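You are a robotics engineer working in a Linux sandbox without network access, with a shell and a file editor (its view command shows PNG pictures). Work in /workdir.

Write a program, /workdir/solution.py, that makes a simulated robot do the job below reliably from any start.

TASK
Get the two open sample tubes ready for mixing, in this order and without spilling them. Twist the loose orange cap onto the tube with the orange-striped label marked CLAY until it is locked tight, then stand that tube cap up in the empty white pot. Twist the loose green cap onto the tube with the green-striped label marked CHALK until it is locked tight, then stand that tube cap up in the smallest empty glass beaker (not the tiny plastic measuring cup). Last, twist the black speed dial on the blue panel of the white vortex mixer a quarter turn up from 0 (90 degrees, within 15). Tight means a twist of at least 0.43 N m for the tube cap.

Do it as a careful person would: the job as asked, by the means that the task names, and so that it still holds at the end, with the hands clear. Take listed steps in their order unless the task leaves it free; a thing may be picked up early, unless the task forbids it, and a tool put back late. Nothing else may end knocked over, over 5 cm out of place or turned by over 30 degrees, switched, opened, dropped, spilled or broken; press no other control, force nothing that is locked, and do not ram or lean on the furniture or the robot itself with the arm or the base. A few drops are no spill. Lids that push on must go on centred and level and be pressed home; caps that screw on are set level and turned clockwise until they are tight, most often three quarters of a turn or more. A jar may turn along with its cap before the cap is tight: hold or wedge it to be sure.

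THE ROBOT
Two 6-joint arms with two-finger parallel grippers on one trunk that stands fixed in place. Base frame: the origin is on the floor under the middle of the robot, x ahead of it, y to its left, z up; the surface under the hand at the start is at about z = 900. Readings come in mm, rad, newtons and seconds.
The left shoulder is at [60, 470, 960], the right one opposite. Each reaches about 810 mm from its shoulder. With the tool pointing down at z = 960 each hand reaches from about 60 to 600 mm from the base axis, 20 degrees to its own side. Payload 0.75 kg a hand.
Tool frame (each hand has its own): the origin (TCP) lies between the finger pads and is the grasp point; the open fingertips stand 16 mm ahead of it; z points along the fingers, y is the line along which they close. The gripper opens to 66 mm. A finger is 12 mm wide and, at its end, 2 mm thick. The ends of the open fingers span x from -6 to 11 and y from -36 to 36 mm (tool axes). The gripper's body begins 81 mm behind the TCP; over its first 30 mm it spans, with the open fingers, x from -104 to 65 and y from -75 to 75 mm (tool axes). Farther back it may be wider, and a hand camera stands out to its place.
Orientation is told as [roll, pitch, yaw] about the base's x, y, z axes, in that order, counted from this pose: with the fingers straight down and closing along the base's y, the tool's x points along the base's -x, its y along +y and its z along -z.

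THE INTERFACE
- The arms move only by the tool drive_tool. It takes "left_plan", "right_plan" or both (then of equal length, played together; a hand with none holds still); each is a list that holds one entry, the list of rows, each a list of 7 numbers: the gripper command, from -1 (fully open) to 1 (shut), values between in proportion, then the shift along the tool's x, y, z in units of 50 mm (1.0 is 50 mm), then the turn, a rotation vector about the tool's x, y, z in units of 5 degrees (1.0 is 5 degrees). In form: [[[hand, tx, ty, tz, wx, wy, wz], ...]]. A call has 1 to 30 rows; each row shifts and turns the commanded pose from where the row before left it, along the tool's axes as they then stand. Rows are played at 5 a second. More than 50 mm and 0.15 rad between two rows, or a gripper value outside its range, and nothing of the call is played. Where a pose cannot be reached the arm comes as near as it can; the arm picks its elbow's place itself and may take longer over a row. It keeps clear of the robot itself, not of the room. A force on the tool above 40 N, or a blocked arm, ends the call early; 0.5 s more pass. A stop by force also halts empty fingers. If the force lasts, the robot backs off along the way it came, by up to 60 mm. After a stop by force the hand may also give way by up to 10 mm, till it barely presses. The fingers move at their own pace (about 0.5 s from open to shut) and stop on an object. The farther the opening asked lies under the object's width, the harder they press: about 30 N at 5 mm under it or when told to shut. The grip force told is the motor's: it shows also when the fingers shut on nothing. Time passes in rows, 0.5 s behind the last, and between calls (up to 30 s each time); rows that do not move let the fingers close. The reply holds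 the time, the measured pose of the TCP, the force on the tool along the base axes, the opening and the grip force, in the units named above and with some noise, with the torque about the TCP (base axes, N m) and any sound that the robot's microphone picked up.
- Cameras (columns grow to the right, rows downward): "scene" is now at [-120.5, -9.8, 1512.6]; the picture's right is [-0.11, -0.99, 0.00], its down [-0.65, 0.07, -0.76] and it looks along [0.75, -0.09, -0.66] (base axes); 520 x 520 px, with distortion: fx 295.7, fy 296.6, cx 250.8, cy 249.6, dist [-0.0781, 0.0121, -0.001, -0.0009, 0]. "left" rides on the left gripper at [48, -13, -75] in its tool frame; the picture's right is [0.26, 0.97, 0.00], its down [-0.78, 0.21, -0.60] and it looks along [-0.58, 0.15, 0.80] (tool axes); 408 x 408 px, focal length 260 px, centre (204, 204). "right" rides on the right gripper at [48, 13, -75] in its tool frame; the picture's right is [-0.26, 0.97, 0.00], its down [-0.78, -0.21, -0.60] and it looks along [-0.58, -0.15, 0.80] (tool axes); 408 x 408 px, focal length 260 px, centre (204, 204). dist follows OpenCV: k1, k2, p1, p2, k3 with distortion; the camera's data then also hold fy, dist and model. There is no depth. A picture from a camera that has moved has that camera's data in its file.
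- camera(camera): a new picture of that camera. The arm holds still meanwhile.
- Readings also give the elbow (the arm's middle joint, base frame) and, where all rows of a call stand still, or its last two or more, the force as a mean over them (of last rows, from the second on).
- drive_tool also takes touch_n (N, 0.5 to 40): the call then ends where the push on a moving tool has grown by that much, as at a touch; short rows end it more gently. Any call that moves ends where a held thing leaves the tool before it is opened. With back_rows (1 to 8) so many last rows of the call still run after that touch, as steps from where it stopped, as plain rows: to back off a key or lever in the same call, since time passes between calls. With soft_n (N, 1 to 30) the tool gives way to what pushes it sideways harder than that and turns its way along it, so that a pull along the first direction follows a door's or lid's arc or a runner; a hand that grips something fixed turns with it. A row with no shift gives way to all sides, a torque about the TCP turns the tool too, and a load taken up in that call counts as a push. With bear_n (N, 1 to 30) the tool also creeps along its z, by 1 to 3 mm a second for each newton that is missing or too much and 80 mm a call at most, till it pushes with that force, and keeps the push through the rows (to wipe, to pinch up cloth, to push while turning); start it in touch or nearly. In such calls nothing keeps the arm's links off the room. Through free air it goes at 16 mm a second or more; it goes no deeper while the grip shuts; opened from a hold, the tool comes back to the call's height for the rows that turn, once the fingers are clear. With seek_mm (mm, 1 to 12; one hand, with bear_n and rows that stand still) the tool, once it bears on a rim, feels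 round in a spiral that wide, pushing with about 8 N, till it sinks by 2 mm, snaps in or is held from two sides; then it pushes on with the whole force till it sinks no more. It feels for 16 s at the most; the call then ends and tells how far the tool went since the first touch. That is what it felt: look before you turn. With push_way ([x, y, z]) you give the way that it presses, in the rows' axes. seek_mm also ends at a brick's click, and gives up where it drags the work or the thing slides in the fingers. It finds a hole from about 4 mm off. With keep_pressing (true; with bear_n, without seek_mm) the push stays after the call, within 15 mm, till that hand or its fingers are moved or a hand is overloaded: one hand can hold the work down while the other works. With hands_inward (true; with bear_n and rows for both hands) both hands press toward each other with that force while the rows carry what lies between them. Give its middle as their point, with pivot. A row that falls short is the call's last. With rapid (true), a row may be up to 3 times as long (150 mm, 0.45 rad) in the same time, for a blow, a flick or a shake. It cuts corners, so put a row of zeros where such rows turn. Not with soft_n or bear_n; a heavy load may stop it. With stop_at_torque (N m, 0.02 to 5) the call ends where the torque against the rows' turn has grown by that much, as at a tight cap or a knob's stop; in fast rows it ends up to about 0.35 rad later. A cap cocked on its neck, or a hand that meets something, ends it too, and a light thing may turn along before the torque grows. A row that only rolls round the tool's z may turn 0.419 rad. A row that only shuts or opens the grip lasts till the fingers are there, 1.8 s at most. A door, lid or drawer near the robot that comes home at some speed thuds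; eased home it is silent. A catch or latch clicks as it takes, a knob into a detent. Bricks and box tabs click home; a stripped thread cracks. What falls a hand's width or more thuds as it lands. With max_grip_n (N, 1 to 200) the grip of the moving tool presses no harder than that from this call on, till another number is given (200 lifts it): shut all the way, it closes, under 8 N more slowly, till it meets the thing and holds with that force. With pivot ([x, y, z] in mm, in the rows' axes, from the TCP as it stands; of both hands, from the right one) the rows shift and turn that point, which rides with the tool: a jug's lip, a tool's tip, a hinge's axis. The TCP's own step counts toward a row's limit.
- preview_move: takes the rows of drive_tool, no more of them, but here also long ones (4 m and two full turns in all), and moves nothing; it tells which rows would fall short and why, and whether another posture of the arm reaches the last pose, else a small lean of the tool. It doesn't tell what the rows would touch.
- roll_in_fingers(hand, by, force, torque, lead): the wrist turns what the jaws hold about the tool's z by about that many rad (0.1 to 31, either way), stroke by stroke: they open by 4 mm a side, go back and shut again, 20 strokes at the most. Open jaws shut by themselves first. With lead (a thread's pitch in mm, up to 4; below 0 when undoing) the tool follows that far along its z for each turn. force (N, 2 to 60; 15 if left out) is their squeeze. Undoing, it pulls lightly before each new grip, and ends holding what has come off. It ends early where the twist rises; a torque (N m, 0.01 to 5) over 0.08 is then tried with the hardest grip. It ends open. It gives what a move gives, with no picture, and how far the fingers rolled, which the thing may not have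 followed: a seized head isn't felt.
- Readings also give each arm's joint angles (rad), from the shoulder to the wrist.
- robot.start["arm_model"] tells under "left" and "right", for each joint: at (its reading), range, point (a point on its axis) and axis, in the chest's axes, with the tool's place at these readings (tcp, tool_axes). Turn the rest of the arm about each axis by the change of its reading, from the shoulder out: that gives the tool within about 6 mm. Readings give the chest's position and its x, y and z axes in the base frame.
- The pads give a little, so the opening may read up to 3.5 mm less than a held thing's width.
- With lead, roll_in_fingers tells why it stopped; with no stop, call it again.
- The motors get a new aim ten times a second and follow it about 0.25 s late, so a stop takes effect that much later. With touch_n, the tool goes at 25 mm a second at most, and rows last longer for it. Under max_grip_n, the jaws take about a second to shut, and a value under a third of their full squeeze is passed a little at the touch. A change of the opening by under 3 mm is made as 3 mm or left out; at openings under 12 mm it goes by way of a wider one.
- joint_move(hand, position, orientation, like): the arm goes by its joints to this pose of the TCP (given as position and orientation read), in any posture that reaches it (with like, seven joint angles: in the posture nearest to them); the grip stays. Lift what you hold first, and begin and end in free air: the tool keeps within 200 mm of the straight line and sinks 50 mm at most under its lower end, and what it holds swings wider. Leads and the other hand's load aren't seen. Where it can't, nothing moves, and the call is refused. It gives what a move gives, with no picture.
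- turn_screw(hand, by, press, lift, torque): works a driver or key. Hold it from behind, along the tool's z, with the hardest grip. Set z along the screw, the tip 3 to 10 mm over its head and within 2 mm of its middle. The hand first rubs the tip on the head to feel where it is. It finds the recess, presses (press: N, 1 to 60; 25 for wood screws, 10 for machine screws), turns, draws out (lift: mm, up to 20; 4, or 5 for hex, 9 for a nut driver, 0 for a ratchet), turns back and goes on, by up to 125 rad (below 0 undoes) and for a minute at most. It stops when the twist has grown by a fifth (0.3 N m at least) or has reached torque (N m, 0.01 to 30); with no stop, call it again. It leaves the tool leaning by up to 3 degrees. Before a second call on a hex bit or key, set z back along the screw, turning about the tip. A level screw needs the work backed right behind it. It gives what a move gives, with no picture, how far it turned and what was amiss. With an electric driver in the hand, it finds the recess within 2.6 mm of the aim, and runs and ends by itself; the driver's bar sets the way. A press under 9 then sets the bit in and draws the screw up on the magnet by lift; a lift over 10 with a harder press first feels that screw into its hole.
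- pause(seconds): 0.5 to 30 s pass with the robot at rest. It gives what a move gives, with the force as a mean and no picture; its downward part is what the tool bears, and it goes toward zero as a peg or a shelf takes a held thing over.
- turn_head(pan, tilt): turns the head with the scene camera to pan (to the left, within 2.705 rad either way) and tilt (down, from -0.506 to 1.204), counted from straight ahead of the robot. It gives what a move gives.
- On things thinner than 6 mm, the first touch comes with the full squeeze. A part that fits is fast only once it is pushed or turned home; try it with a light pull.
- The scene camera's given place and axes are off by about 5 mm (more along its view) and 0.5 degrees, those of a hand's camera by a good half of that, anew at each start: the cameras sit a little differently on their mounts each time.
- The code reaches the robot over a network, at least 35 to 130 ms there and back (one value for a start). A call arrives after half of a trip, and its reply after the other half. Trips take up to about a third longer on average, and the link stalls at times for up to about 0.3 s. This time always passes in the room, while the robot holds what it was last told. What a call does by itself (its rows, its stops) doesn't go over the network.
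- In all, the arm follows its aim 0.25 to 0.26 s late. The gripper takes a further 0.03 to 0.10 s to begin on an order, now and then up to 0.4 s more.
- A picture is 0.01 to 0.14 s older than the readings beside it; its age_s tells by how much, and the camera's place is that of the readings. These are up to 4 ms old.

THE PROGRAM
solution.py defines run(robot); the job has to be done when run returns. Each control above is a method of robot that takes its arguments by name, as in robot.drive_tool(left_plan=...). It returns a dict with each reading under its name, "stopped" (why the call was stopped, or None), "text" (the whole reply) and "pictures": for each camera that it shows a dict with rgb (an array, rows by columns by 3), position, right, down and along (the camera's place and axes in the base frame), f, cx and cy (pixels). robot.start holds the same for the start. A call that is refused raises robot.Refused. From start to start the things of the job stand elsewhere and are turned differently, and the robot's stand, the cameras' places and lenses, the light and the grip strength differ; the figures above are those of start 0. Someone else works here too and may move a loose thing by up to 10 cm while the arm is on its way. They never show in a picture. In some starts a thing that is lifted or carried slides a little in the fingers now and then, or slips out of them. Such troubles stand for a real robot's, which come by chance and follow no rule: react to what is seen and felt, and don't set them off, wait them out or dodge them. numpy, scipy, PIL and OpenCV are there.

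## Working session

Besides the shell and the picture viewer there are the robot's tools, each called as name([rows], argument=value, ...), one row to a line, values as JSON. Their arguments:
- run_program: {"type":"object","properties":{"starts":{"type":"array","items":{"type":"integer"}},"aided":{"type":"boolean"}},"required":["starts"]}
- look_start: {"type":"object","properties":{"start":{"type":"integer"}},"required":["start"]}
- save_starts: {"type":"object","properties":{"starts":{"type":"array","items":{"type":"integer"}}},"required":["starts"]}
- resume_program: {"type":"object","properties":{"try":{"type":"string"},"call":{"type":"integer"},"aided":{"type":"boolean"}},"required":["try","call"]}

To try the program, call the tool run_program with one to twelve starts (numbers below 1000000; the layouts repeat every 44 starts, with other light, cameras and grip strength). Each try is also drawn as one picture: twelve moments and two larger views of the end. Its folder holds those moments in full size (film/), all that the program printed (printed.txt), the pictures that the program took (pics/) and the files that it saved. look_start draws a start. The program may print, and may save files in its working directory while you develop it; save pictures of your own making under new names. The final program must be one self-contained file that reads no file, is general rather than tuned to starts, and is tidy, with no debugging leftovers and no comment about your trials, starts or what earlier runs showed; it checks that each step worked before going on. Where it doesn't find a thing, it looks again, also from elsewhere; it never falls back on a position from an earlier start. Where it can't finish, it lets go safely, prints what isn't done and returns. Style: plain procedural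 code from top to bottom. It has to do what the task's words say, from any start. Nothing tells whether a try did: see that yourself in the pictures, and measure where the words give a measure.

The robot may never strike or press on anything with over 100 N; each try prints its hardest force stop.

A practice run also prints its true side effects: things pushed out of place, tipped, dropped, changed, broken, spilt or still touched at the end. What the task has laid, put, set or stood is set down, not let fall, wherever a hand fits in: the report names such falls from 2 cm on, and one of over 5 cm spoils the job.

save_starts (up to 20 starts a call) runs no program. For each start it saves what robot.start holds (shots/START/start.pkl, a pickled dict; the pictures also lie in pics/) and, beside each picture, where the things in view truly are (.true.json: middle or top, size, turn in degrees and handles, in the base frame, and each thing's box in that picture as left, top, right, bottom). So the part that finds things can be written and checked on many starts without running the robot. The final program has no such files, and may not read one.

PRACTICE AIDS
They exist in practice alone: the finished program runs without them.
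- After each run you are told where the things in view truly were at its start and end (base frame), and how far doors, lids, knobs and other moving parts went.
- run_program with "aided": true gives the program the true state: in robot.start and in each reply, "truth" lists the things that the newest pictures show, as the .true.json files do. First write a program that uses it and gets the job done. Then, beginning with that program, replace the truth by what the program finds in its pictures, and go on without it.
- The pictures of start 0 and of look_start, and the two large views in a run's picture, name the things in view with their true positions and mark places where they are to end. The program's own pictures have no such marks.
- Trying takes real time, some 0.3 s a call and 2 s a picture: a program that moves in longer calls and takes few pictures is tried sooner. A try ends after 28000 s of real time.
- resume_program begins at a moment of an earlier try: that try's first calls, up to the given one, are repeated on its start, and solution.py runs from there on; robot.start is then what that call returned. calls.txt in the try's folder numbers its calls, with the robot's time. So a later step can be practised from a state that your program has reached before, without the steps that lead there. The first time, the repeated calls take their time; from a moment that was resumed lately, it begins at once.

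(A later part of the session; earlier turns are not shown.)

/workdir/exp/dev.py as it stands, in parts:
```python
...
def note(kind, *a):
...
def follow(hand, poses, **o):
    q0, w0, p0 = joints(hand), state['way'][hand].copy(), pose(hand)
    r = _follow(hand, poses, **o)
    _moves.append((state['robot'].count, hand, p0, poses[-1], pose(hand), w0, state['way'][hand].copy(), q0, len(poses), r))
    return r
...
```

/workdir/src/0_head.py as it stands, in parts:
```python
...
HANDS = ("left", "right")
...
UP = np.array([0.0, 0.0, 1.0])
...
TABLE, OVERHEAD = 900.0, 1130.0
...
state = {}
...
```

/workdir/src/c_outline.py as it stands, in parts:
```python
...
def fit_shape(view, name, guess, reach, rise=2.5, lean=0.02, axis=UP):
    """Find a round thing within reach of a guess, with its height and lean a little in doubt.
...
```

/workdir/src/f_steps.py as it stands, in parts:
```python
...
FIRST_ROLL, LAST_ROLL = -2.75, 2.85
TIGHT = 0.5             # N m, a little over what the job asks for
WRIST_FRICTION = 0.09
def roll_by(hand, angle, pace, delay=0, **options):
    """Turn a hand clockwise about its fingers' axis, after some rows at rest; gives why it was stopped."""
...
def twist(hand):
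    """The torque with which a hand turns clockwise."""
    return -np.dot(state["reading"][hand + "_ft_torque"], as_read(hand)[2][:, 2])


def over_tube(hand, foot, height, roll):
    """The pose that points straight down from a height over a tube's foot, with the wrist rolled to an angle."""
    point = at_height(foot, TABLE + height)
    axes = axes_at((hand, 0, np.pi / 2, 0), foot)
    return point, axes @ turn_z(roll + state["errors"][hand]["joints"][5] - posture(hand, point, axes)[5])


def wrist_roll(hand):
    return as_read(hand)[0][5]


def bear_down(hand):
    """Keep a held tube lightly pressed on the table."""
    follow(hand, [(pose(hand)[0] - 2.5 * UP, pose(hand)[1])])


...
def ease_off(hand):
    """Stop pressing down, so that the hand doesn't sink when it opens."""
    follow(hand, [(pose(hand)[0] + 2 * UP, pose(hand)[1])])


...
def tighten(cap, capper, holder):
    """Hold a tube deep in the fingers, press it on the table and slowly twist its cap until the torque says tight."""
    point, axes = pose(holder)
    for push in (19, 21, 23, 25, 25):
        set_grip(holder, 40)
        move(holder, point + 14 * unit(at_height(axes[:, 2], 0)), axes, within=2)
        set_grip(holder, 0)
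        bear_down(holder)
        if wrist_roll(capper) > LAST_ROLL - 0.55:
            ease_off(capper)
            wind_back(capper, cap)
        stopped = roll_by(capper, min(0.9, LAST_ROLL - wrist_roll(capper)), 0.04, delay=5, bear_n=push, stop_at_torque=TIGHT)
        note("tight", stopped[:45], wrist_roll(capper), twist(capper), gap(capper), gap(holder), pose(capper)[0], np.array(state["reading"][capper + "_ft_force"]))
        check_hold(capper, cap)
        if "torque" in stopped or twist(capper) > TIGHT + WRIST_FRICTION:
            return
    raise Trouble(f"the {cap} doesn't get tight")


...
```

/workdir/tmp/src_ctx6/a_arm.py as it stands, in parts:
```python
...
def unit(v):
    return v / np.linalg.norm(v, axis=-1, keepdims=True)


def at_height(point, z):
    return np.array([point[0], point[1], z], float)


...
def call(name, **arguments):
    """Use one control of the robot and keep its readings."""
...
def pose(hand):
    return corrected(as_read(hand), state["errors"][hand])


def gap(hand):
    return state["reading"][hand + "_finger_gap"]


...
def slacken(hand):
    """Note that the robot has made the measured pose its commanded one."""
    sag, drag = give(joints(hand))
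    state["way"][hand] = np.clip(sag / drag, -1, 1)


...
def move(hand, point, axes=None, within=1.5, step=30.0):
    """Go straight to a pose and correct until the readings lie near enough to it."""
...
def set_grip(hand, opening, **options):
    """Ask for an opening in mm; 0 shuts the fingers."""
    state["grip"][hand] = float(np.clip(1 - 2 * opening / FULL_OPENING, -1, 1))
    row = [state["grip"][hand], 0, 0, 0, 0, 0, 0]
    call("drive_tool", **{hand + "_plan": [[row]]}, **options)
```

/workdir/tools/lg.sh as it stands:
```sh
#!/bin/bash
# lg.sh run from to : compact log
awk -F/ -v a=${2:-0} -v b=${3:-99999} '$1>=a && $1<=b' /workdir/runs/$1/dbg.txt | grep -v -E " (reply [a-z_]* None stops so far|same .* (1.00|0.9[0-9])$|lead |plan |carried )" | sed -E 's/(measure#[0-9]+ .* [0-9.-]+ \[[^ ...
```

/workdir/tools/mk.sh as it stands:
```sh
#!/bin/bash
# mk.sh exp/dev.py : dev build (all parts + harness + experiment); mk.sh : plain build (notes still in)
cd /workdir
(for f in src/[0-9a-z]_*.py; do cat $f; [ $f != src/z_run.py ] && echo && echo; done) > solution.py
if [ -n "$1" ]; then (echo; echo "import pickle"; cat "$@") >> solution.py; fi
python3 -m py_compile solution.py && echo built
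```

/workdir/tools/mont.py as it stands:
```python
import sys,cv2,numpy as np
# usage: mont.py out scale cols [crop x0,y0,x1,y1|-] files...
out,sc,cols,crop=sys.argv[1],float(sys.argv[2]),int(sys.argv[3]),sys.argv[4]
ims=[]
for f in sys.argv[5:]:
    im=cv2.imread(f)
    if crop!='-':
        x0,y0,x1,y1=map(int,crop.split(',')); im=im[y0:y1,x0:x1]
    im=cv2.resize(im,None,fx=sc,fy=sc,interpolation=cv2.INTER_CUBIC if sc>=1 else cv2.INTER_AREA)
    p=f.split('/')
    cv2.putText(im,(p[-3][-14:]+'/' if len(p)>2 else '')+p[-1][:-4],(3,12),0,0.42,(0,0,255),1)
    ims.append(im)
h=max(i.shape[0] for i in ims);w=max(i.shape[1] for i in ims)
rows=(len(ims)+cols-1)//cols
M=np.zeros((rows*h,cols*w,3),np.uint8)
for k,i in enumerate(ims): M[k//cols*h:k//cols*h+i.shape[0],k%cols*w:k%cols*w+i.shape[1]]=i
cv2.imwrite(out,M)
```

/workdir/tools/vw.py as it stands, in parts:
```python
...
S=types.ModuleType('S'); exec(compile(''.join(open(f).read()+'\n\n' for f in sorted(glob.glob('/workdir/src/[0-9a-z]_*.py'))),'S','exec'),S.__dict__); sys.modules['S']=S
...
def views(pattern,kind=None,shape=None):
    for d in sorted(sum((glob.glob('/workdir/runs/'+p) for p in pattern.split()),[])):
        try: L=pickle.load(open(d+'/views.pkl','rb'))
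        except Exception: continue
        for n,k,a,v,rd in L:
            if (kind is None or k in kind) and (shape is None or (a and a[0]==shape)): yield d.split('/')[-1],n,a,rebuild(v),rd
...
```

```bash
cd /workdir; ls runs/039_start2232/*.pkl; cat > exp/e12.py <<'EOF'
def rel(holder):
    tr = call('camera', camera=holder).get('truth')
    p = pose(holder)[0]
    t = [x for x in tr if x['name'] == 'sample tube' and np.hypot(*(x['centre'][:2] - p[:2])) < 55]
    c = [x for x in tr if x['name'] == 'tube cap' and np.hypot(*(x['centre'][:2] - p[:2])) < 55]
    if not t or not c: return (0, 0)
    return (t[0]['yaw'] - c[0]['yaw']) % 360, t[0]['yaw'], t[0]['tilt'], np.array(c[0]['centre'])
def _run(robot):
    st = pickle.load(open(RESUME, 'rb'))
    state.update(st, robot=robot, reading=robot.start)
    state['grip'] = dict.fromkeys(HANDS, 1.0); state['parked'] = set()
    holder, capper = ROLES
    for h in HANDS: slacken(h)
    base, axes = pose(holder); top = pose(capper)[0]
    note('start', rel(holder))
    for d, B, T in CONFIGS:
        set_grip(holder, 44)
        move(capper, *over_tube(capper, top, top[2] + 3 - TABLE, wrist_roll(capper)), within=1)
        roll_by(capper, 1.2 - wrist_roll(capper), 0.2)
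        move(capper, *over_tube(capper, top, top[2] + 1 - TABLE, 1.2), within=1)
        follow(capper, [(pose(capper)[0] - 4 * UP, pose(capper)[1])])
        move(holder, base + d * unit(at_height(axes[:, 2], 0)) + 1 * UP, axes, within=1.2)
        set_grip(holder, 0)
        bear_down(holder)
        g0 = gap(holder)
        r0 = rel(holder); w0 = wrist_roll(capper); p0 = pose(capper)[0]
        stopped = roll_by(capper, 0.75, 0.04, delay=4, bear_n=B, stop_at_torque=T)
        note('TRIAL', d, B, T, 'gap', g0, gap(holder), 'from', r0[:2], stopped[15:17] + stopped[34:42], 'roll', wrist_roll(capper) - w0, 'twist', twist(capper), rel(holder), pose(capper)[0] - p0, np.array(state["reading"][capper + "_ft_force"]))
        roll_by(capper, -0.6, 0.1)
        ease_off(capper)
RESUME = sorted(__import__('glob').glob('/workdir/runs/039_start2232/state_1*.pkl'))[0]
ROLES = 'left', 'right'
CONFIGS = [(d, 12, 0.9) for d in (14, 18, 22, 26, 10, 6, 16, 20)] + [(d, 6, 0.9) for d in (14, 18, 22)]
EOF
tools/mk.sh exp/dev.py exp/e12.py
```

```text
runs/039_start2232/log.pkl
runs/039_start2232/moves.pkl
runs/039_start2232/state_105.pkl
runs/039_start2232/state_168.pkl
runs/039_start2232/state_200.pkl
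runs/039_start2232/state_276.pkl
runs/039_start2232/state_3.pkl
runs/039_start2232/state_309.pkl
runs/039_start2232/state_43.pkl
runs/039_start2232/views.pkl
built
```

resume_program(try="039_start2232", call=142, aided=true)

```text
start 2232: the program ran to its end; ended at 559 s after 251 calls; force stops 0; side effects: tube clay is still touched; tube clay/cap is still touched; picture: runs/040_start2232/film.png
truly, at the start (base frame, mm): sample tube middle [340.0, -31.0, 955.0], turned -40.0 degrees; rod pot middle [510.0, -28.0, 945.0], turned 167.0 degrees; sample tube middle [484.0, 49.0, 955.0], turned 174.0 degrees; small beaker middle [666.0, -67.0, 936.0], turned 20.0 degrees; vortex speed dial middle [593.0, 158.0, 953.0], turned to 0.0 degrees (shut 0.0, open 180.0); tube cap middle [350.0, -90.0, 906.0], turned -90.0 degrees; tube cap middle [350.0, 70.0, 906.0], turned -90.0 degrees; tube cap middle [341.0, -490.0, 993.0], turned -110.0 degrees; measuring cup middle [542.0, -295.0, 919.0], turned -90.0 degrees; glass beaker middle [408.0, -437.0, 945.0], turned -115.0 degrees; sample tube middle [341.0, -490.0, 948.0], turned -110.0 degrees; stir dial middle [559.0, 370.0, 951.0], turned to 0.0 degrees (shut 0.0, open 180.0)
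truly, at the end (base frame, mm): sample tube middle [365.0, -71.0, 975.0], turned 17.0 degrees; rod pot middle [510.0, -28.0, 945.0], turned 167.0 degrees; sample tube middle [484.0, 49.0, 955.0], turned 174.0 degrees; small beaker middle [666.0, -67.0, 936.0], turned 20.0 degrees; vortex speed dial middle [593.0, 158.0, 953.0], turned to 0.0 degrees (shut 0.0, open 180.0); tube cap middle [329.0, -41.0, 997.0], turned -178.0 degrees; tube cap middle [350.0, 70.0, 906.0], turned -90.0 degrees; measuring cup middle [542.0, -295.0, 919.0], turned -90.0 degrees; glass beaker middle [408.0, -437.0, 945.0], turned -115.0 degrees; vortex mixer middle [658.0, 180.0, 941.0], turned -90.0 degrees; vortex cup middle [673.0, 180.0, 994.0], slid to -0.0 (shut 0.0, open 4.0); computer mouse middle [690.0, -278.0, 919.0], turned -10.0 degrees; dial middle [760.0, -70.0, 948.0], turned to 0.0 degrees (shut 0.0, open 355.0); sample tube middle [341.0, -490.0, 948.0], turned -110.0 degrees; tube cap middle [341.0, -490.0, 993.0], turned -110.0 degrees
truly, parts that move: vortex speed dial turns from 0 (shut) to 180 (open) degrees: 0 at the start, 0 to 0 on the way, 0 at the end; stir dial turns from 0 (shut) to 180 (open) degrees: 0 at the start, 0 to 0 on the way, 0 at the end; heat dial turns from 0 (shut) to 180 (open) degrees: 0 at the start, 0 to 0 on the way, 0 at the end; rate key slides from 0 (shut) to 2 (open) mm: -0 at the start, -0 to -0 on the way, -0 at the end; vortex cup slides from 0 (shut) to 4 (open) mm: -0 at the start, -0 to -0 on the way, -0 at the end; dial turns from 0 (shut) to 355 (open) degrees: 0 at the start, 0 to 0 on the way, 0 at the end; syringe drawer slides from 0 (shut) to 340 (open) mm: 0 at the start, 0 to 0 on the way, 0 at the end
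```

```bash
cd /workdir; d=$(ls -d runs/040*); echo $d; grep -E "TRIAL|start|CRASH" $d/dbg.txt | cut -c1-220
```

```text
runs/040_start2232
1/292 start (184.00 -39.00 2 [330.,-40.,1008.])
24/316 TRIAL 14 12 0.90 gap 21.80 20.50 from (184.00 1.00)  roll 0.71 twist 0.65 (191.00 -31.00 2 [327.,-36.,1007.]) [-4.3,3.2,-1.8] [-7.8,-11.1,10.8]
48/343 TRIAL 18 12 0.90 gap 21.80 20.50 from (173.00 -10.00)  roll 0.70 twist 0.67 (190.00 -33.00 1 [328.,-38.,1007.]) [-2.8,1.6,-3.4] [-6.7,-11.2,11.6]
67/365 TRIAL 22 12 0.90 gap 20.50 18.80 from (185.00 -6.00)  roll 0.70 twist 0.85 (192.00 -36.00 5 [324.,-37.,1007.]) [-5.,0.8,-1.9] [-11.6,-16.1,9.1]
91/389 TRIAL 26 12 0.90 gap 20.10 18.50 from (191.00 -8.00)  roll 0.69 twist 0.82 (193.00 -34.00 10 [324.,-34.,1007.]) [-6.,4.5,-2.1] [3.7,11.3,21.5]
116/417 TRIAL 10 12 0.90 gap 24.10 22.80 from (192.00 -9.00)  roll 0.71 twist 0.58 (193.00 -47.00 18 [322.,-31.,1005.]) [-4.5,4.6,-6.8] [-9.6,-11.6,7.1]
138/441 TRIAL 6 12 0.90 gap 27.70 26.10 from (192.00 -13.00)  roll 0.70 twist 0.81 (193.00 -30.00 26 [326.,-33.,1001.]) [-4.6,6.4,-12.8] [-0.4,6.9,18.2]
163/467 TRIAL 16 12 0.90 gap 29.00 27.40 from (192.00 -2.00)  roll 0.69 twist 0.75 (195.00 -36.00 42 [326.,-30.,990.]) [-2.7,7.8,-23.4] [3.2,14.,16.8]
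185/492 TRIAL 20 12 0.90 gap 29.70 27.10 from (194.00 -6.00)  roll 0.66 twist 0.83 (197.00 -32.00 47 [323.,-29.,992.]) [-2.,7.4,-22.6] [10.4,19.6,23.8]
209/516 TRIAL 14 6 0.90 gap 0.00 0.00 from (194.00 26.00)  roll 0.74 twist 0.09 (195.00 -18.00 64 [326.,-35.,998.]) [-0.2,-0.5,-20.2] [9.7,13.6,14.]
230/537 TRIAL 18 6 0.90 gap 0.00 0.00 from (194.00 25.00)  roll 0.74 twist 0.08 (195.00 -19.00 64 [329.,-41.,994.]) [0.1,-0.5,-24.9] [8.,12.7,11.]
249/556 TRIAL 22 6 0.90 gap 0.00 0.00 from (194.00 27.00)  roll 0.74 twist 0.09 (195.00 -17.00 65 [328.,-38.,995.]) [-1.1,0.5,-23.2] [10.,15.9,14.5]
```

```bash
cd /workdir; python3 - <<'EOF'
p='src/f_steps.py'; s=open(p).read()
s=s.replace("for push in (19, 21, 23, 25, 25):","for push in (12, 15, 18):").replace("min(0.9, LAST_ROLL","min(0.8, LAST_ROLL").replace("TIGHT = 0.5             #","TIGHT = 0.48            #").replace("delay=5","delay=4")
open(p,'w').write(s)
EOF
W=110 tools/lg.sh 039_start2237 100 150 | cut -d' ' -f2- | sed 's/measure#//' | head -60
```

```text
46 tube  0.59 [363.3,-226.3,900.3] [-0.022,-0.008]
47 tube  0.58 [363.7,-225.5,900.2] [-0.02,-0.006]
grip CLAY tube 24.10
48 rim  0.57 [363.9,-227.7,900.] [-0.007,0.008]
49 cap from below  0.60 [366.1,-228.8,1022.9] [0.01,0.017]
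steer [-3.,1.9,-7.] [0.4,0.1,6.2] [-0.6,-1.4,110.]
50 rim  0.59 [366.3,-225.4,900.1] [-0.028,-0.017]
51 cap from below  0.54 [363.5,-228.2,1016.2] [0.004,0.016]
steer [-0.4,1.,-3.7] [0.4,-0.8,5.7] [-0.6,-1.7,110.1]
52 rim  0.61 [365.3,-225.8,900.] [-0.015,-0.013]
53 cap from below  0.51 [364.5,-228.,1015.6] [0.002,0.022]
steer [-0.7,0.7,-8.7] [1.,-0.4,5.5] [-0.,-1.8,110.]
slide [-0.2,-0.9,5.5]
slide [-0.2,-0.9,5.6]
slide [-0.2,-0.8,5.6]
slide [-0.2,-0.6,5.6]
slide [-0.2,-0.4,5.7]
slide [0.2,0.1,5.7]
slide [0.4,0.7,5.4]
54 rim  0.61 [364.2,-227.6,900.1] [-0.009,-0.002]
55 cap from below  0.55 [364.9,-231.,1019.9] [0.002,0.015]
steer [-1.7,3.2,-3.9] [1.4,-0.7,9.3] [-0.5,-2.3,110.1]
56 rim  0.65 [364.4,-227.8,900.1] [-0.012,0.001]
57 cap from below  0.57 [364.6,-228.3,1019.2] [-0.022,-0.001]
steer [-1.6,0.6,-6.8] [0.3,-0.4,5.8] [-0.7,-2.2,110.1]
58 rim  0.62 [364.3,-227.5,900.1] [-0.012,-0.003]
59 cap from below  0.52 [364.4,-227.4,1015.7] [-0.01,0.025]
steer [-1.4,-0.5,-8.8] [0.3,0.1,5.3] [-0.7,-2.4,110.1]
slide [-0.2,-0.2,5.4]
slide [-0.8,-0.5,5.6]
slide [-0.9,-0.9,5.5]
slide [-0.9,-1.,5.4]
slide [0.5,-0.3,5.4]
slide [0.9,0.2,5.4]
slide [1.,0.5,5.3]
60 rim  0.58 [364.4,-229.1,900.] [-0.015,0.01]
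61 cap from below  0.55 [364.7,-230.9,1021.1] [0.011,0.021]
steer [-2.,2.8,-5.1] [0.4,0.2,6.3] [-1.,-2.5,110.]
62 rim  0.62 [364.1,-229.2,900.] [-0.013,0.01]
63 cap from below  0.54 [363.8,-226.8,1016.1] [-0.009,0.024]
steer [-1.1,-1.3,-3.8] [0.6,1.2,5.9] [-1.,-2.6,110.]
64 rim  0.61 [363.6,-229.2,899.9] [-0.01,0.008]
65 cap from below  0.54 [363.4,-226.8,1015.7] [-0.013,0.024]
steer [-0.9,-1.5,-8.9] [-0.3,0.4,5.8] [-1.2,-2.8,109.9]
slide [-0.5,0.1,5.8]
slide [-0.7,-1.3,5.7]
```

```bash
cd /workdir; python3 - <<'EOF'
import pickle,numpy as np
L=pickle.load(open('runs/039_start2237/log.pkl','rb'))
for i in range(88,128):
    n,k,r=L[i]
    if n=='camera': print(i+1,k,[(t['name'][:8],t['centre'],t.get('tilt')) for t in r['truth'] if 'tube' in t['name'] and t['centre'][1]<-100 and t['centre'][1]>-300])
    elif i<118: print(i+1,r['right_position'],r['right_finger_gap'],r['right_ft_force'])
EOF
W=110 tools/lg.sh 039_start2237 88 101; python3 tools/mont.py tmp/m.png 1 3 - runs/039_start2237/dbg/{49,53}.png runs/039_start2237/dbg/46.png
```

```text
89 {'camera': 'scene'} [('sample t', [367.0, -229.0, 955.0], 0), ('tube cap', [400.0, -140.0, 906.0], 0)]
90 {'camera': 'scene'} [('sample t', [367.0, -229.0, 955.0], 0), ('tube cap', [400.0, -140.0, 906.0], 0)]
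91 [373.7, -169.5, 1156.7] 58.5 [-12.1, -12.8, -11.8]
92 [399.7, -141.5, 1034.3] 58.5 [-14.3, -15.8, -8.2]
93 {'camera': 'right'} [('sample t', [367.0, -229.0, 955.0], 0), ('tube cap', [400.0, -140.0, 906.0], 0)]
94 [402.3, -143.5, 948.3] 58.5 [3.3, 3.0, 6.4]
95 {'camera': 'right'} [('sample t', [367.0, -229.0, 955.0], 0), ('tube cap', [400.0, -140.0, 906.0], 0)]
96 [402.4, -143.8, 918.3] 58.5 [0.9, 2.5, 5.3]
97 [402.4, -143.8, 917.2] 34.3 [6.8, 6.8, 10.9]
98 [402.7, -145.1, 1048.4] 34.3 [-15.9, -14.9, -10.2]
99 [310.7, -277.8, 1106.8] 34.3 [7.6, 8.1, 7.4]
100 {'camera': 'right'} [('sample t', [367.0, -229.0, 955.0], 0), ('tube cap', [312.0, -272.0, 1099.0], 27)]
101 [310.2, -278.7, 1105.7] 34.3 [6.5, 5.2, 4.1]
102 [310.1, -278.9, 1105.6] 34.3 [6.5, 5.0, 3.3]
103 {'camera': 'right'} [('sample t', [367.0, -229.0, 955.0], 0), ('tube cap', [312.0, -273.0, 1098.0], 27)]
104 [310.0, -279.0, 1105.5] 34.3 [5.1, 4.4, 1.9]
105 [310.0, -279.1, 1105.5] 34.3 [5.5, 5.2, 2.6]
106 [309.9, -279.2, 1105.6] 34.3 [4.7, 4.2, 2.4]
107 [309.9, -279.2, 1105.6] 34.3 [4.2, 3.9, 1.3]
108 [368.6, -232.1, 1076.3] 34.3 [-8.5, -6.9, -6.7]
109 [369.2, -233.6, 1039.9] 34.3 [12.9, 11.0, 5.5]
110 {'camera': 'left'} [('sample t', [367.0, -231.0, 955.0], 0), ('tube cap', [368.0, -230.0, 1025.0], 1)]
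111 [366.6, -231.6, 1033.1] 34.3 [13.4, 10.8, 5.6]
112 {'camera': 'left'} [('sample t', [367.0, -231.0, 955.0], 0), ('tube cap', [366.0, -228.0, 1016.0], 1)]
113 [366.6, -231.4, 1032.5] 34.3 [8.8, 4.8, 19.0]
114 {'camera': 'left'} [('sample t', [367.0, -231.0, 955.0], 1), ('tube cap', [366.0, -227.0, 1016.0], 1)]
115 [366.9, -231.1, 1032.2] 34.3 [8.5, 5.9, 26.0]
116 [365.7, -231.6, 1032.2] 34.3 [12.4, 7.6, 16.9]
117 [365.7, -231.6, 1032.3] 34.3 [-8.2, -7.8, 9.6]
118 [365.7, -231.5, 1032.3] 34.3 [-5.8, -7.5, 11.4]
126 {'camera': 'left'} [('sample t', [367.0, -231.0, 955.0], 0), ('tube cap', [367.0, -230.0, 1021.0], 3)]
128 {'camera': 'left'} [('sample t', [367.0, -231.0, 955.0], 0), ('tube cap', [367.0, -228.0, 1019.0], 2)]
90/199 survey#43 orang[395.,-135.] green[395.,24.] pot[743.,-199.] dial[639.,110.] CLAY [365.,-225.] CHALK[472
90/199 stances None ((left 0.00 0.08 0.00) (right 0.00 1.57 0.50))
93/205 measure#44 cap  0.90 [396.8,-135.4,899.6] [-0.006,0.005]
95/207 measure#45 cap  0.87 [396.6,-135.5,899.4] [-0.001,0.01]
97/210 grip orange cap right 34.30
100/214 measure#46 tube  0.59 [363.3,-226.3,900.3] [-0.022,-0.008]
```

View /workdir/tmp/m.png

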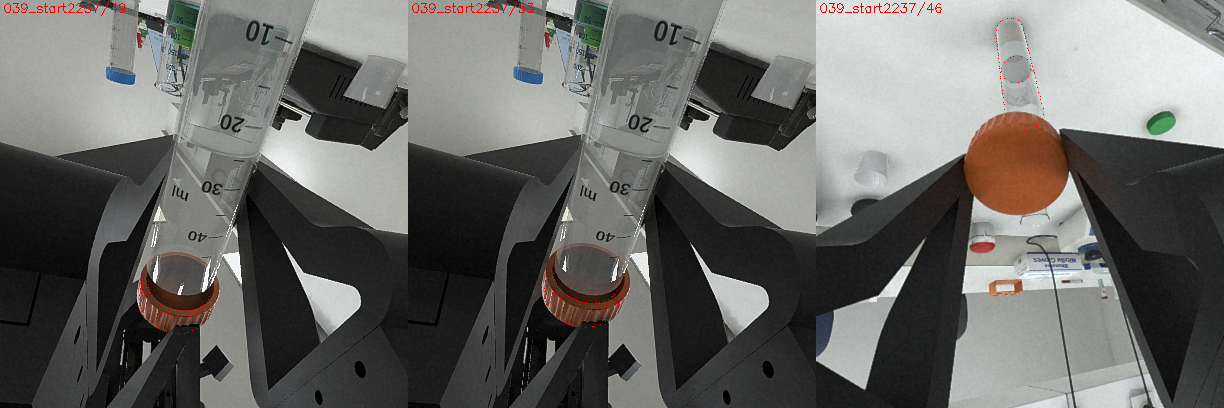

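```bash
cd /workdir; cat > tools/capz.py <<'EOF'
from vw import *
S.note=lambda *a:None
import collections
out=collections.defaultdict(list)
for run in sorted(glob.glob('/workdir/runs/039_*')+glob.glob('/workdir/runs/036_*')):
    L=pickle.load(open(run+'/log.pkl','rb')); r=run.split('/')[-1]
    cnt={int(l.split('#')[1].split()[0]):int(l.split('/')[0]) for l in open(run+'/dbg.txt') if 'measure#' in l}
    res=[]
    for _,n,a,v,rd in views(r,('measure',),'cap from below'):
        guess=a[4]
        if guess[2]<1015: continue
        tr=[t for t in L[cnt[n]-1][2]['truth'] if t['name']=='tube cap' and np.hypot(*(t['centre'][:2]-guess[:2]))<30]
        sc,f,ax=S.fit_shape(v,'cap from below',guess,8,rise=5)
        res.append('%.0f:%+.1f/%+.1f'%(guess[2]-1010,f[2]-guess[2],tr[0]['centre'][2]-6-guess[2]))
    print(r[-4:],' '.join(res))
EOF
cd tools; OMP_NUM_THREADS=1 OPENBLAS_NUM_THREADS=1 python3 capz.py
```

```text
2210 12:+0.4/+0.7 5:-1.2/-0.1
2215 11:-2.3/+0.4 6:-2.1/+0.7 11:+0.1/-0.3 8:-0.4/-0.6 6:+1.0/-0.7
2231 10:-1.1/-0.1 8:+0.1/-0.5 12:-0.9/+0.9 5:+0.7/+0.9
2239 11:-1.2/+0.2 6:+1.2/+0.2
2205 11:+0.1/+1.3 8:-1.3/+0.8 11:+0.5/-0.7 6:-0.8/-0.7
2232 10:-2.2/-0.4 6:-1.9/+0.2 11:-1.3/+2.1 8:-1.1/+2.1
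2235 11:+0.9/+0.3 6:+2.2/+0.6 11:-1.9/+0.2 6:-1.4/+0.1 13:-1.6/+0.7 6:-1.6/+0.4
2237 13:-5.0/-4.0 6:-5.5/-6.2 6:-4.9/-5.7 10:-5.1/-4.9 9:-6.9/-6.3 6:-7.5/-5.8 11:-6.1/-5.1 6:-7.1/-5.3 6:-6.4/-5.9 12:-4.9/-3.9 8:-5.6/-5.8 6:-6.5/-5.7 12:-0.6/+0.4 7:-0.7/-0.1 11:-1.3/-0.4 6:+0.2/-0.2
2241 10:-0.7/+0.7 8:-1.5/+0.4 11:+1.5/+2.4 8:+1.4/+2.1
2254 12:+0.5/-0.1 7:+0.2/-0.4 12:-0.5/+0.6 8:-0.4/+0.0 11:+0.9/-0.2 10:+0.8/+0.7 8:+0.9/-0.3
2275 11:-1.2/-0.7 5:-0.5/-0.5 12:-1.0/-0.2 5:-1.3/-0.0
2283 12:-0.6/-0.5 6:+1.4/-0.3 12:-0.1/+1.7 6:+7.0/+1.6
```

```bash
cd /workdir; ls; wc -l src/*
```

```text
__pycache__
dev
exp
pics
runs
shots
solution.py
src
start0
tmp
tools
   51 src/0_head.py
  315 src/a_arm.py
   66 src/b_view.py
  174 src/c_outline.py
   97 src/d_calibrate.py
  168 src/d_survey.py
  259 src/e_plan.py
  389 src/f_steps.py
    1 src/y_note.py
   43 src/z_run.py
 1563 total
```

```bash
cd /workdir; cat src/0_head.py src/a_arm.py src/b_view.py
```

```text
"""Cap two sample tubes, stand them in the pot and the beaker, and set the mixer's dial."""
import warnings
from itertools import product

import cv2
import numpy as np
from scipy.optimize import least_squares
from scipy.spatial import cKDTree
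from scipy.spatial.distance import cdist
from scipy.spatial.transform import Rotation

warnings.filterwarnings("ignore", message="Gimbal lock")

# The robot (mm, rad).
HANDS = ("left", "right")
SHOULDER = {"left": np.array([60.0, 470, 960]), "right": np.array([60.0, -470, 960])}
UPPER_ARM, FOREARM, HAND_LENGTH, ELBOW_BEND = 305.85, 300.0, 199.7, 0.196
JOINT_LOW = np.array([-3.0, -1.75, 0.1, -3.0, -1.78, -3.0])
JOINT_HIGH = np.array([3.0, 1.2, 3.0, 3.0, 2.17, 3.0])
JOINT_SENSE = {"left": np.array([-1, 1, 1, -1, 1, -1]), "right": np.ones(6)}
JOINT_DEADBAND = np.array([0.0008, 0.0012, 0.0015, 0.003, 0.003, 0.004])
TOOL_DOWN = np.diag([-1.0, 1.0, -1.0])
FULL_OPENING, OPENING = 66.0, 58.0
FINGER_OUTLINE = np.array([[12.4, 13.6, -6], [9.2, 0, 16], [-1.2, 0, 16], [-11.9, 2.9, -14]])
UP = np.array([0.0, 0.0, 1.0])

# Balls (x, y, z, radius) that enclose an open hand, in its own axes.
FINGER_BALLS = np.array([[4, 3, 10, 7], [2, 6, -6, 11], [8, 10, -26, 13], [-8, 10, -26, 13],
                         [14, 14, -50, 16], [-14, 14, -50, 16], [0, 14, -72, 18]]) + [0, OPENING / 2, 0, 0]
BODY_BALLS = np.vstack([[[0, y, -95, 20] for y in range(-60, 61, 24)], [[0, 0, z, 42] for z in (-140, -172, -205)],
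                        [[51, 13, -87, 17], [51, -13, -87, 17], [-55, 0, -126, 23], [-92, 0, -126, 23]]])
HAND_BALLS = np.vstack([BODY_BALLS, FINGER_BALLS, FINGER_BALLS * [1, -1, 1, 1], [[0, 0, z, 12] for z in (-5, -30, -55)]])

# The things (mm).
TABLE, OVERHEAD = 900.0, 1130.0
JOBS = (("CLAY tube", "orange cap", "pot"), ("CHALK tube", "green cap", "beaker"))
THINGS = ("pot", "orange cap", "green cap", "dial", "CLAY tube", "CHALK tube", "beaker")
SIZES = {"tube": (15, 110), "capped tube": (18, 114), "cap": (18, 12), "pot": (32, 90), "beaker": (28, 71)}
RIM, CAP_SEAT = 110.0, 101.5
DIAL_HEIGHT, DIAL_DIP, DIAL_TURN = 58.0, 0.63, np.pi / 2

state = {}


class Trouble(Exception):
    """A step didn't work as meant."""


def form(name):
    """What a thing is, apart from its colour."""
    return "capped tube" if name in state["capped"] else name.split()[-1]
# ---------------------------------------------------------------- arm geometry

def turn(axis, angle):
    """Rotation matrix about a unit axis."""
    return Rotation.from_rotvec(np.multiply(axis, angle)).as_matrix()


def turn_y(angle):
    c, s = np.cos(angle), np.sin(angle)
    return np.array([[c, 0, s], [0, 1, 0], [-s, 0, c]])


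def turn_z(angle):
    c, s = np.cos(angle), np.sin(angle)
    return np.array([[c, -s, 0], [s, c, 0], [0, 0, 1]])


def rotvec(matrix):
    return Rotation.from_matrix(matrix).as_rotvec()


def unit(v):
    return v / np.linalg.norm(v, axis=-1, keepdims=True)


def at_height(point, z):
    return np.array([point[0], point[1], z], float)


def tool_axes(heading, dip, roll=0.0):
    """Tool pointing along a heading and dipping under the horizon, its camera underneath."""
    return turn_z(heading) @ turn_y(dip + np.pi / 2) @ turn_z(roll)


def other(hand):
    return HANDS[hand == "left"]


def outward(hand, point):
    """Heading from a hand's shoulder to a point."""
    return np.arctan2(point[1] - SHOULDER[hand][1], point[0] - SHOULDER[hand][0])


def span(hand, point):
    """Horizontal distance from a hand's shoulder to a point."""
    return np.hypot(point[1] - SHOULDER[hand][1], point[0] - SHOULDER[hand][0])


def chain(q):
    """TCP, tool axes and elbow for six joint angles, counted from the shoulder."""
    base = turn_z(q[0])
    elbow = (base @ turn_y(q[1] + ELBOW_BEND))[:, 2] * UPPER_ARM
    forearm = base @ turn_y(q[1] + q[2])
    axes = forearm @ turn_z(q[3]) @ turn_y(q[4]) @ turn_z(q[5])
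    return elbow + forearm[:, 2] * FOREARM + axes[:, 2] * HAND_LENGTH, axes, elbow


def shoulder(hand):
    return SHOULDER[hand] + state["errors"][hand]["shoulder"]


def forward(hand, q):
    """TCP, tool axes and elbow in the base frame."""
    point, axes, elbow = chain(q)
    return point + shoulder(hand), axes, elbow + shoulder(hand)


def inverse(hand, point, axes, near=None):
    """Joint angles for a pose (elbow up, wrist nearest to `near`); None if out of reach."""
    wrist = point - axes[:, 2] * HAND_LENGTH - shoulder(hand)
    cosine = (wrist @ wrist - UPPER_ARM ** 2 - FOREARM ** 2) / (2 * UPPER_ARM * FOREARM)
    if abs(cosine) > 0.992:
        return None
    bend = np.arccos(cosine)
    heading = np.arctan2(wrist[1], wrist[0])
    lean = (np.arctan2(np.hypot(wrist[0], wrist[1]), wrist[2])
            - np.arctan2(FOREARM * np.sin(bend), UPPER_ARM + FOREARM * cosine))
    local = (turn_z(heading) @ turn_y(lean + bend)).T @ axes
    pitch, twist = np.arccos(np.clip(local[2, 2], -1, 1)), np.arctan2(local[1, 2], local[0, 2])
    if abs(twist - (0.0 if near is None else near[3])) > np.pi / 2:
        pitch, twist = -pitch, twist - np.pi * np.sign(twist)
    rest = (turn_z(twist) @ turn_y(pitch)).T @ local
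    q = np.array([heading, lean - ELBOW_BEND, bend + ELBOW_BEND,
                  twist, pitch, np.arctan2(rest[1, 0], rest[0, 0])])
    return q if leeway(hand, q) > 0 else None


def leeway(hand, q):
    """The angle that is left to the joint nearest its limit."""
    read = q - state["errors"][hand]["joints"]
    return min((read - JOINT_LOW).min(), (JOINT_HIGH - read).min())


def posture(hand, point, axes, near=None):
    """Joint angles for a pose that has to be within reach."""
    q = inverse(hand, point, axes, near)
    if q is None:
        raise Trouble(f"the {hand} arm can't reach {np.round(point)}")
    return q


def give(q):
    """How far each soft joint sags under gravity, and how far friction makes it trail."""
    angles = np.cumsum([q[1], q[2], q[4]]) + [ELBOW_BEND, 0, 0]
    load = np.sin(angles) @ [0.61, 0.60, 0.20]
    sag = np.array([0, 0.026 * load, 0.006, 0, 0.004 * np.sin(angles[2]), 0])
    drag = np.array([0.0025, 0.004 + 0.0135 * load, 0.006, 0.0025, 0.0035, 0.0025])
    return sag, drag


# ---------------------------------------------------------------- moving

def call(name, **arguments):
    """Use one control of the robot and keep its readings."""
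    try:
        reply = getattr(state["robot"], name)(**arguments)
    except state["robot"].Refused as refusal:
        raise Trouble(f"the robot refused: {refusal}") from None
    if "clock" in reply:
        state["reading"] = reply
    return reply


def as_read(hand):
    """An arm's joint angles, TCP and tool axes as its motors tell them."""
    reading = state["reading"]
    q = np.delete(reading[hand + "_joint angles"], 2) * JOINT_SENSE[hand]
    axes = Rotation.from_euler("xyz", reading[hand + "_orientation"]).as_matrix() @ TOOL_DOWN
    return q, np.array(reading[hand + "_position"], float), axes


def corrected(read, errors):
    """The true TCP and tool axes of an arm whose readings have these errors."""
    q, point, axes = read
    (before, old_axes, _), (after, new_axes, _) = chain(q), chain(q + errors["joints"])
    return point + after - before + errors["shoulder"], new_axes @ old_axes.T @ axes


def joints(hand):
    return as_read(hand)[0] + state["errors"][hand]["joints"]


def pose(hand):
    return corrected(as_read(hand), state["errors"][hand])


def gap(hand):
    return state["reading"][hand + "_finger_gap"]


def rows_between(hand, start, end):
    """The rows that take the commanded pose from start to end."""
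    shift, spin = end[0] - start[0], rotvec(start[1].T @ end[1])
    count = int(max(np.linalg.norm(shift) / 48, np.linalg.norm(spin) / 0.145)) + 1
    rows = []
    for k in range(count):
        axes = start[1] @ turn(spin, k / count)
        step = np.r_[axes.T @ shift / 50, np.degrees(spin) / 5] / count
        rows.append([state["grip"][hand]] + step.tolist())
    return rows


def present(hand):
    """The posture that matches an arm's pose, which is read more finely than its joints."""
    q = inverse(hand, *pose(hand), joints(hand))
    return joints(hand) if q is None or abs(q - joints(hand)).max() > 0.02 else q


def drive(hand, postures, **options):
    """Drive through postures, a row each, leading every joint by its error, sag and friction; gives why it stopped."""
    def command(q, way):
        sag, drag = give(q)
        return chain(q - state["errors"][hand]["joints"] - sag + drag * way)

    q, way = present(hand), state["way"][hand]
    aim, rows, ways = command(q, way), [], []
    for goal in postures:
        moving = abs(goal - q) > JOINT_DEADBAND
        q, way = np.where(moving, goal, q), np.where(moving, np.sign(goal - q), way)
        last, aim = aim, command(q, way)
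        rows += rows_between(hand, last, aim)
        ways += [way] * (len(rows) - len(ways))
    for k in range(0, len(rows), 30):
        reply = call("drive_tool", **{hand + "_plan": [rows[k:k + 30]]}, **options)
        if reply["stopped"] or "out of reach" in reply["text"]:
            slacken(hand)
            return reply["stopped"] or "out of reach"
        state["way"][hand] = ways[min(k + 29, len(rows) - 1)]
    return None


def follow(hand, poses, **options):
    """Drive through poses; gives why it stopped."""
    postures = [joints(hand)]
    for point, axes in poses:
        postures.append(posture(hand, point, axes, postures[-1]))
    return drive(hand, postures[1:], **options)


def slacken(hand):
    """Note that the robot has made the measured pose its commanded one."""
    sag, drag = give(joints(hand))
    state["way"][hand] = np.clip(sag / drag, -1, 1)


def line(start, end, step=30.0, spin_step=0.11):
    """Poses along a straight line, easing into the last one."""
    spin = rotvec(end[1] @ start[1].T)
    count = max(np.linalg.norm(end[0] - start[0]) / step, np.linalg.norm(spin) / spin_step)
    shares = np.arange(1, int(count) + 2) / (int(count) + 1)
    if count > 0.6:
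        shares = np.r_[shares[:-1], 1 - 0.3 * shares[0], 1]
    return [(start[0] + (end[0] - start[0]) * s, turn(spin, s) @ start[1]) for s in shares]


def move(hand, point, axes=None, within=1.5, step=30.0):
    """Go straight to a pose and correct until the readings lie near enough to it."""
    axes = pose(hand)[1] if axes is None else axes
    for attempt in range(5):
        here = pose(hand)
        off = np.linalg.norm(point - here[0])
        askew = np.linalg.norm(rotvec(axes @ here[1].T))
        if off < within and askew < 0.008 + 0.004 * within:
            return
        stopped = follow(hand, line(here, (point, axes), step))
        # In a stretched arm the joints' friction alone can read as a force that stops it.
        if stopped and (attempt or joints(hand)[2] > 0.8):
            raise Trouble(f"the {hand} hand was stopped: {stopped}")
    if np.linalg.norm(point - pose(hand)[0]) > within + 6:
        raise Trouble(f"the {hand} hand doesn't get to {np.round(point)}")


def lifted(hand, q, share=1.0):
    """A posture a good way higher: lifted about the shoulder or, close to that, straight up."""
    point, axes, _ = forward(hand, q)
    near = span(hand, point - HAND_LENGTH * axes[:, 2]) < 270
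    straight = inverse(hand, point + 130 * share * UP, axes, q) if near else None
    return q - [0, 0.3 * share, 0, 0, 0, 0] if straight is None else straight


def arm_balls(hand, q):
    """Balls (x, y, z, radius) that enclose a hand and its forearm."""
    point, axes, elbow = forward(hand, q)
    forearm = elbow + np.outer([0.3, 0.5, 0.7, 0.85], point - HAND_LENGTH * axes[:, 2] - elbow)
    return np.vstack([np.c_[point + HAND_BALLS[:, :3] @ axes.T, HAND_BALLS[:, 3]], np.c_[forearm, [42] * 4]])


def lowest(hand, q):
    """The height of a hand's lowest part."""
    point, axes, _ = forward(hand, q)
    return point[2] + (HAND_BALLS[:, :3] @ axes[2] - HAND_BALLS[:, 3]).min()


def raised(hand, q, height=OVERHEAD):
    """A posture lifted until the hand is high over everything."""
    while lowest(hand, q) < height:
        q = lifted(hand, q, 0.1)
    return q


def swing(hand, q):
    """Go by the joints to a posture in free air, no lower than the way's ends."""
    state["parked"].discard(hand)
    floor = min(lowest(hand, joints(hand)), lowest(hand, q)) - 12
    # The rows may end early where the wrist passes through straight.
    for _ in range(3):
        postures = [joints(hand)]
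        for between in np.linspace(joints(hand), q, 200):
            between = raised(hand, between, floor)
            (point, axes, _), (last_point, last_axes, _) = chain(between), chain(postures[-1])
            if np.linalg.norm(point - last_point) > 36 or np.trace(axes @ last_axes.T) < 1 + 2 * np.cos(0.115):
                postures.append(between)
        stopped = drive(hand, postures[1:] + [q])
        if not stopped and abs(joints(hand) - q).max() < 0.25:
            return
        note("swing", hand, stopped, joints(hand), q)
    reposture(hand, q)


def reposture(hand, q):
    """Leave it to the robot to bring an arm into a posture in free air."""
    read = q - state["errors"][hand]["joints"]
    point, axes, _ = chain(read)
    reply = call("joint_move", hand=hand, position=(point + SHOULDER[hand]).tolist(),
                 orientation=Rotation.from_matrix(axes @ TOOL_DOWN).as_euler("xyz").tolist(),
                 like=np.insert(read * JOINT_SENSE[hand], 2, 0).tolist())
    slacken(hand)
    if reply["stopped"]:
        raise Trouble(f"the {hand} arm was stopped: {reply['stopped']}")


def go_to(hand, point, axes):
    """From high up, swing over a pose and come down to it."""
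    swing(hand, raised(hand, posture(hand, point, axes)))
    move(hand, point, axes, within=5)


def rise(hand):
    move(hand, *forward(hand, raised(hand, joints(hand)))[:2], within=25)


def park(*hands):
    """Take hands out of the way of the scene camera and of each other."""
    for hand in hands:
        if hand not in state["parked"]:
            side = 1 if hand == "left" else -1
            swing(hand, inverse(hand, np.array([280, 400 * side, 1200.0]), tool_axes(-0.3 * side, 1.4)))
            state["parked"].add(hand)


def set_grip(hand, opening, **options):
    """Ask for an opening in mm; 0 shuts the fingers."""
    state["grip"][hand] = float(np.clip(1 - 2 * opening / FULL_OPENING, -1, 1))
    row = [state["grip"][hand], 0, 0, 0, 0, 0, 0]
    call("drive_tool", **{hand + "_plan": [[row]]}, **options)
# ---------------------------------------------------------------- pictures

def view_of(picture):
    """A picture with its camera's place, axes and lens, and its colours on a log scale."""
    colours = np.log(np.asarray(picture["rgb"], np.float32) + 12)
    return {"place": np.array(picture["position"], float),
            "axes": np.array([picture["right"], picture["down"], picture["along"]], float).T,
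            "focal": np.array([picture["f"], picture.get("fy", picture["f"])], float),
            "centre": np.array([picture["cx"], picture["cy"]], float),
            "dist": picture.get("dist"), "colours": colours, "grey": colours.mean(2),
            "open": np.pad(np.ones(np.subtract(colours.shape[:2], 4), np.float32), 2)}


def project(view, points):
    """Pixels of points in the base frame."""
    local = (points - view["place"]) @ view["axes"]
    flat = local[..., :2] / np.maximum(local[..., 2:], 1.0)
    if view["dist"] is not None:
        k1, k2, p1, p2, k3 = view["dist"]
        r2 = (flat ** 2).sum(-1, keepdims=True)
        gain = 1 + r2 * (k1 + r2 * (k2 + r2 * k3)) + 2 * (flat @ [[p2], [p1]])
        flat = flat * gain + r2 * [p2, p1]
    return view["centre"] + view["focal"] * flat


def sample(image, pixels):
    """Interpolated values of an image at an array of pixels."""
    flat = pixels.reshape(-1, 2).astype(np.float32)
    padded = np.resize(flat, (len(flat) // 1024 + 1, 1024, 2))
    values = cv2.remap(image, padded, None, cv2.INTER_LINEAR, borderMode=cv2.BORDER_REPLICATE)
    return values.reshape(-1, *image.shape[2:])[:len(flat)].reshape(pixels.shape[:-1] + image.shape[2:])


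def hues(view):
    """Brightness, redness and blueness of each pixel, relative to the white things in the picture."""
    low, high = np.percentile(view["grey"][view["open"] > 0], [70, 95])
    white = np.median(view["colours"][(view["grey"] >= low) & (view["grey"] <= high)], 0)
    return (view["colours"] - white) @ np.float32([[1 / 3, 1, 0], [1 / 3, -1, -1], [1 / 3, 0, 1]])


def finger_corners(hand):
    """The corners of both fingers' outlines in the base frame, as the readings place them."""
    point, axes = pose(hand)
    corners = (FINGER_OUTLINE + [0, gap(hand) / 2, 0]) * np.array([[[1, -1, 1]], [[1, 1, 1]]])
    return point + corners @ axes.T


def aimed(view, errors):
    """A hand camera's view with the place and axes that it truly has, given its arm's errors."""
    point, axes = corrected(view["read"], errors)
    axes = axes @ turn(errors["aim"], 1)
    return dict(view, place=point + axes @ (view["mount"] + errors["eye"]), axes=axes @ view["facing"])


def look(hand):
    """Take a picture with a hand's camera, and mask the fingers out."""
    view = view_of(call("camera", camera=hand)["pictures"][hand])
    _, point, axes = view["read"] = as_read(hand)
    view["mount"], view["facing"] = (view["place"] - point) @ axes, axes.T @ view["axes"]
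    view = aimed(view, state["errors"][hand])
    hidden = np.zeros(view["open"].shape, np.uint8)
    for back, tip, heel, root in project(view, finger_corners(hand)):
        wedge = [tip + 600 * unit(back - tip), tip, heel, heel + 600 * unit(root - heel)]
        cv2.fillPoly(hidden, [np.round(wedge).astype(np.int32)], 1)
    view["open"] *= 1 - cv2.dilate(hidden, np.ones((7, 7), np.uint8))
    return view
```

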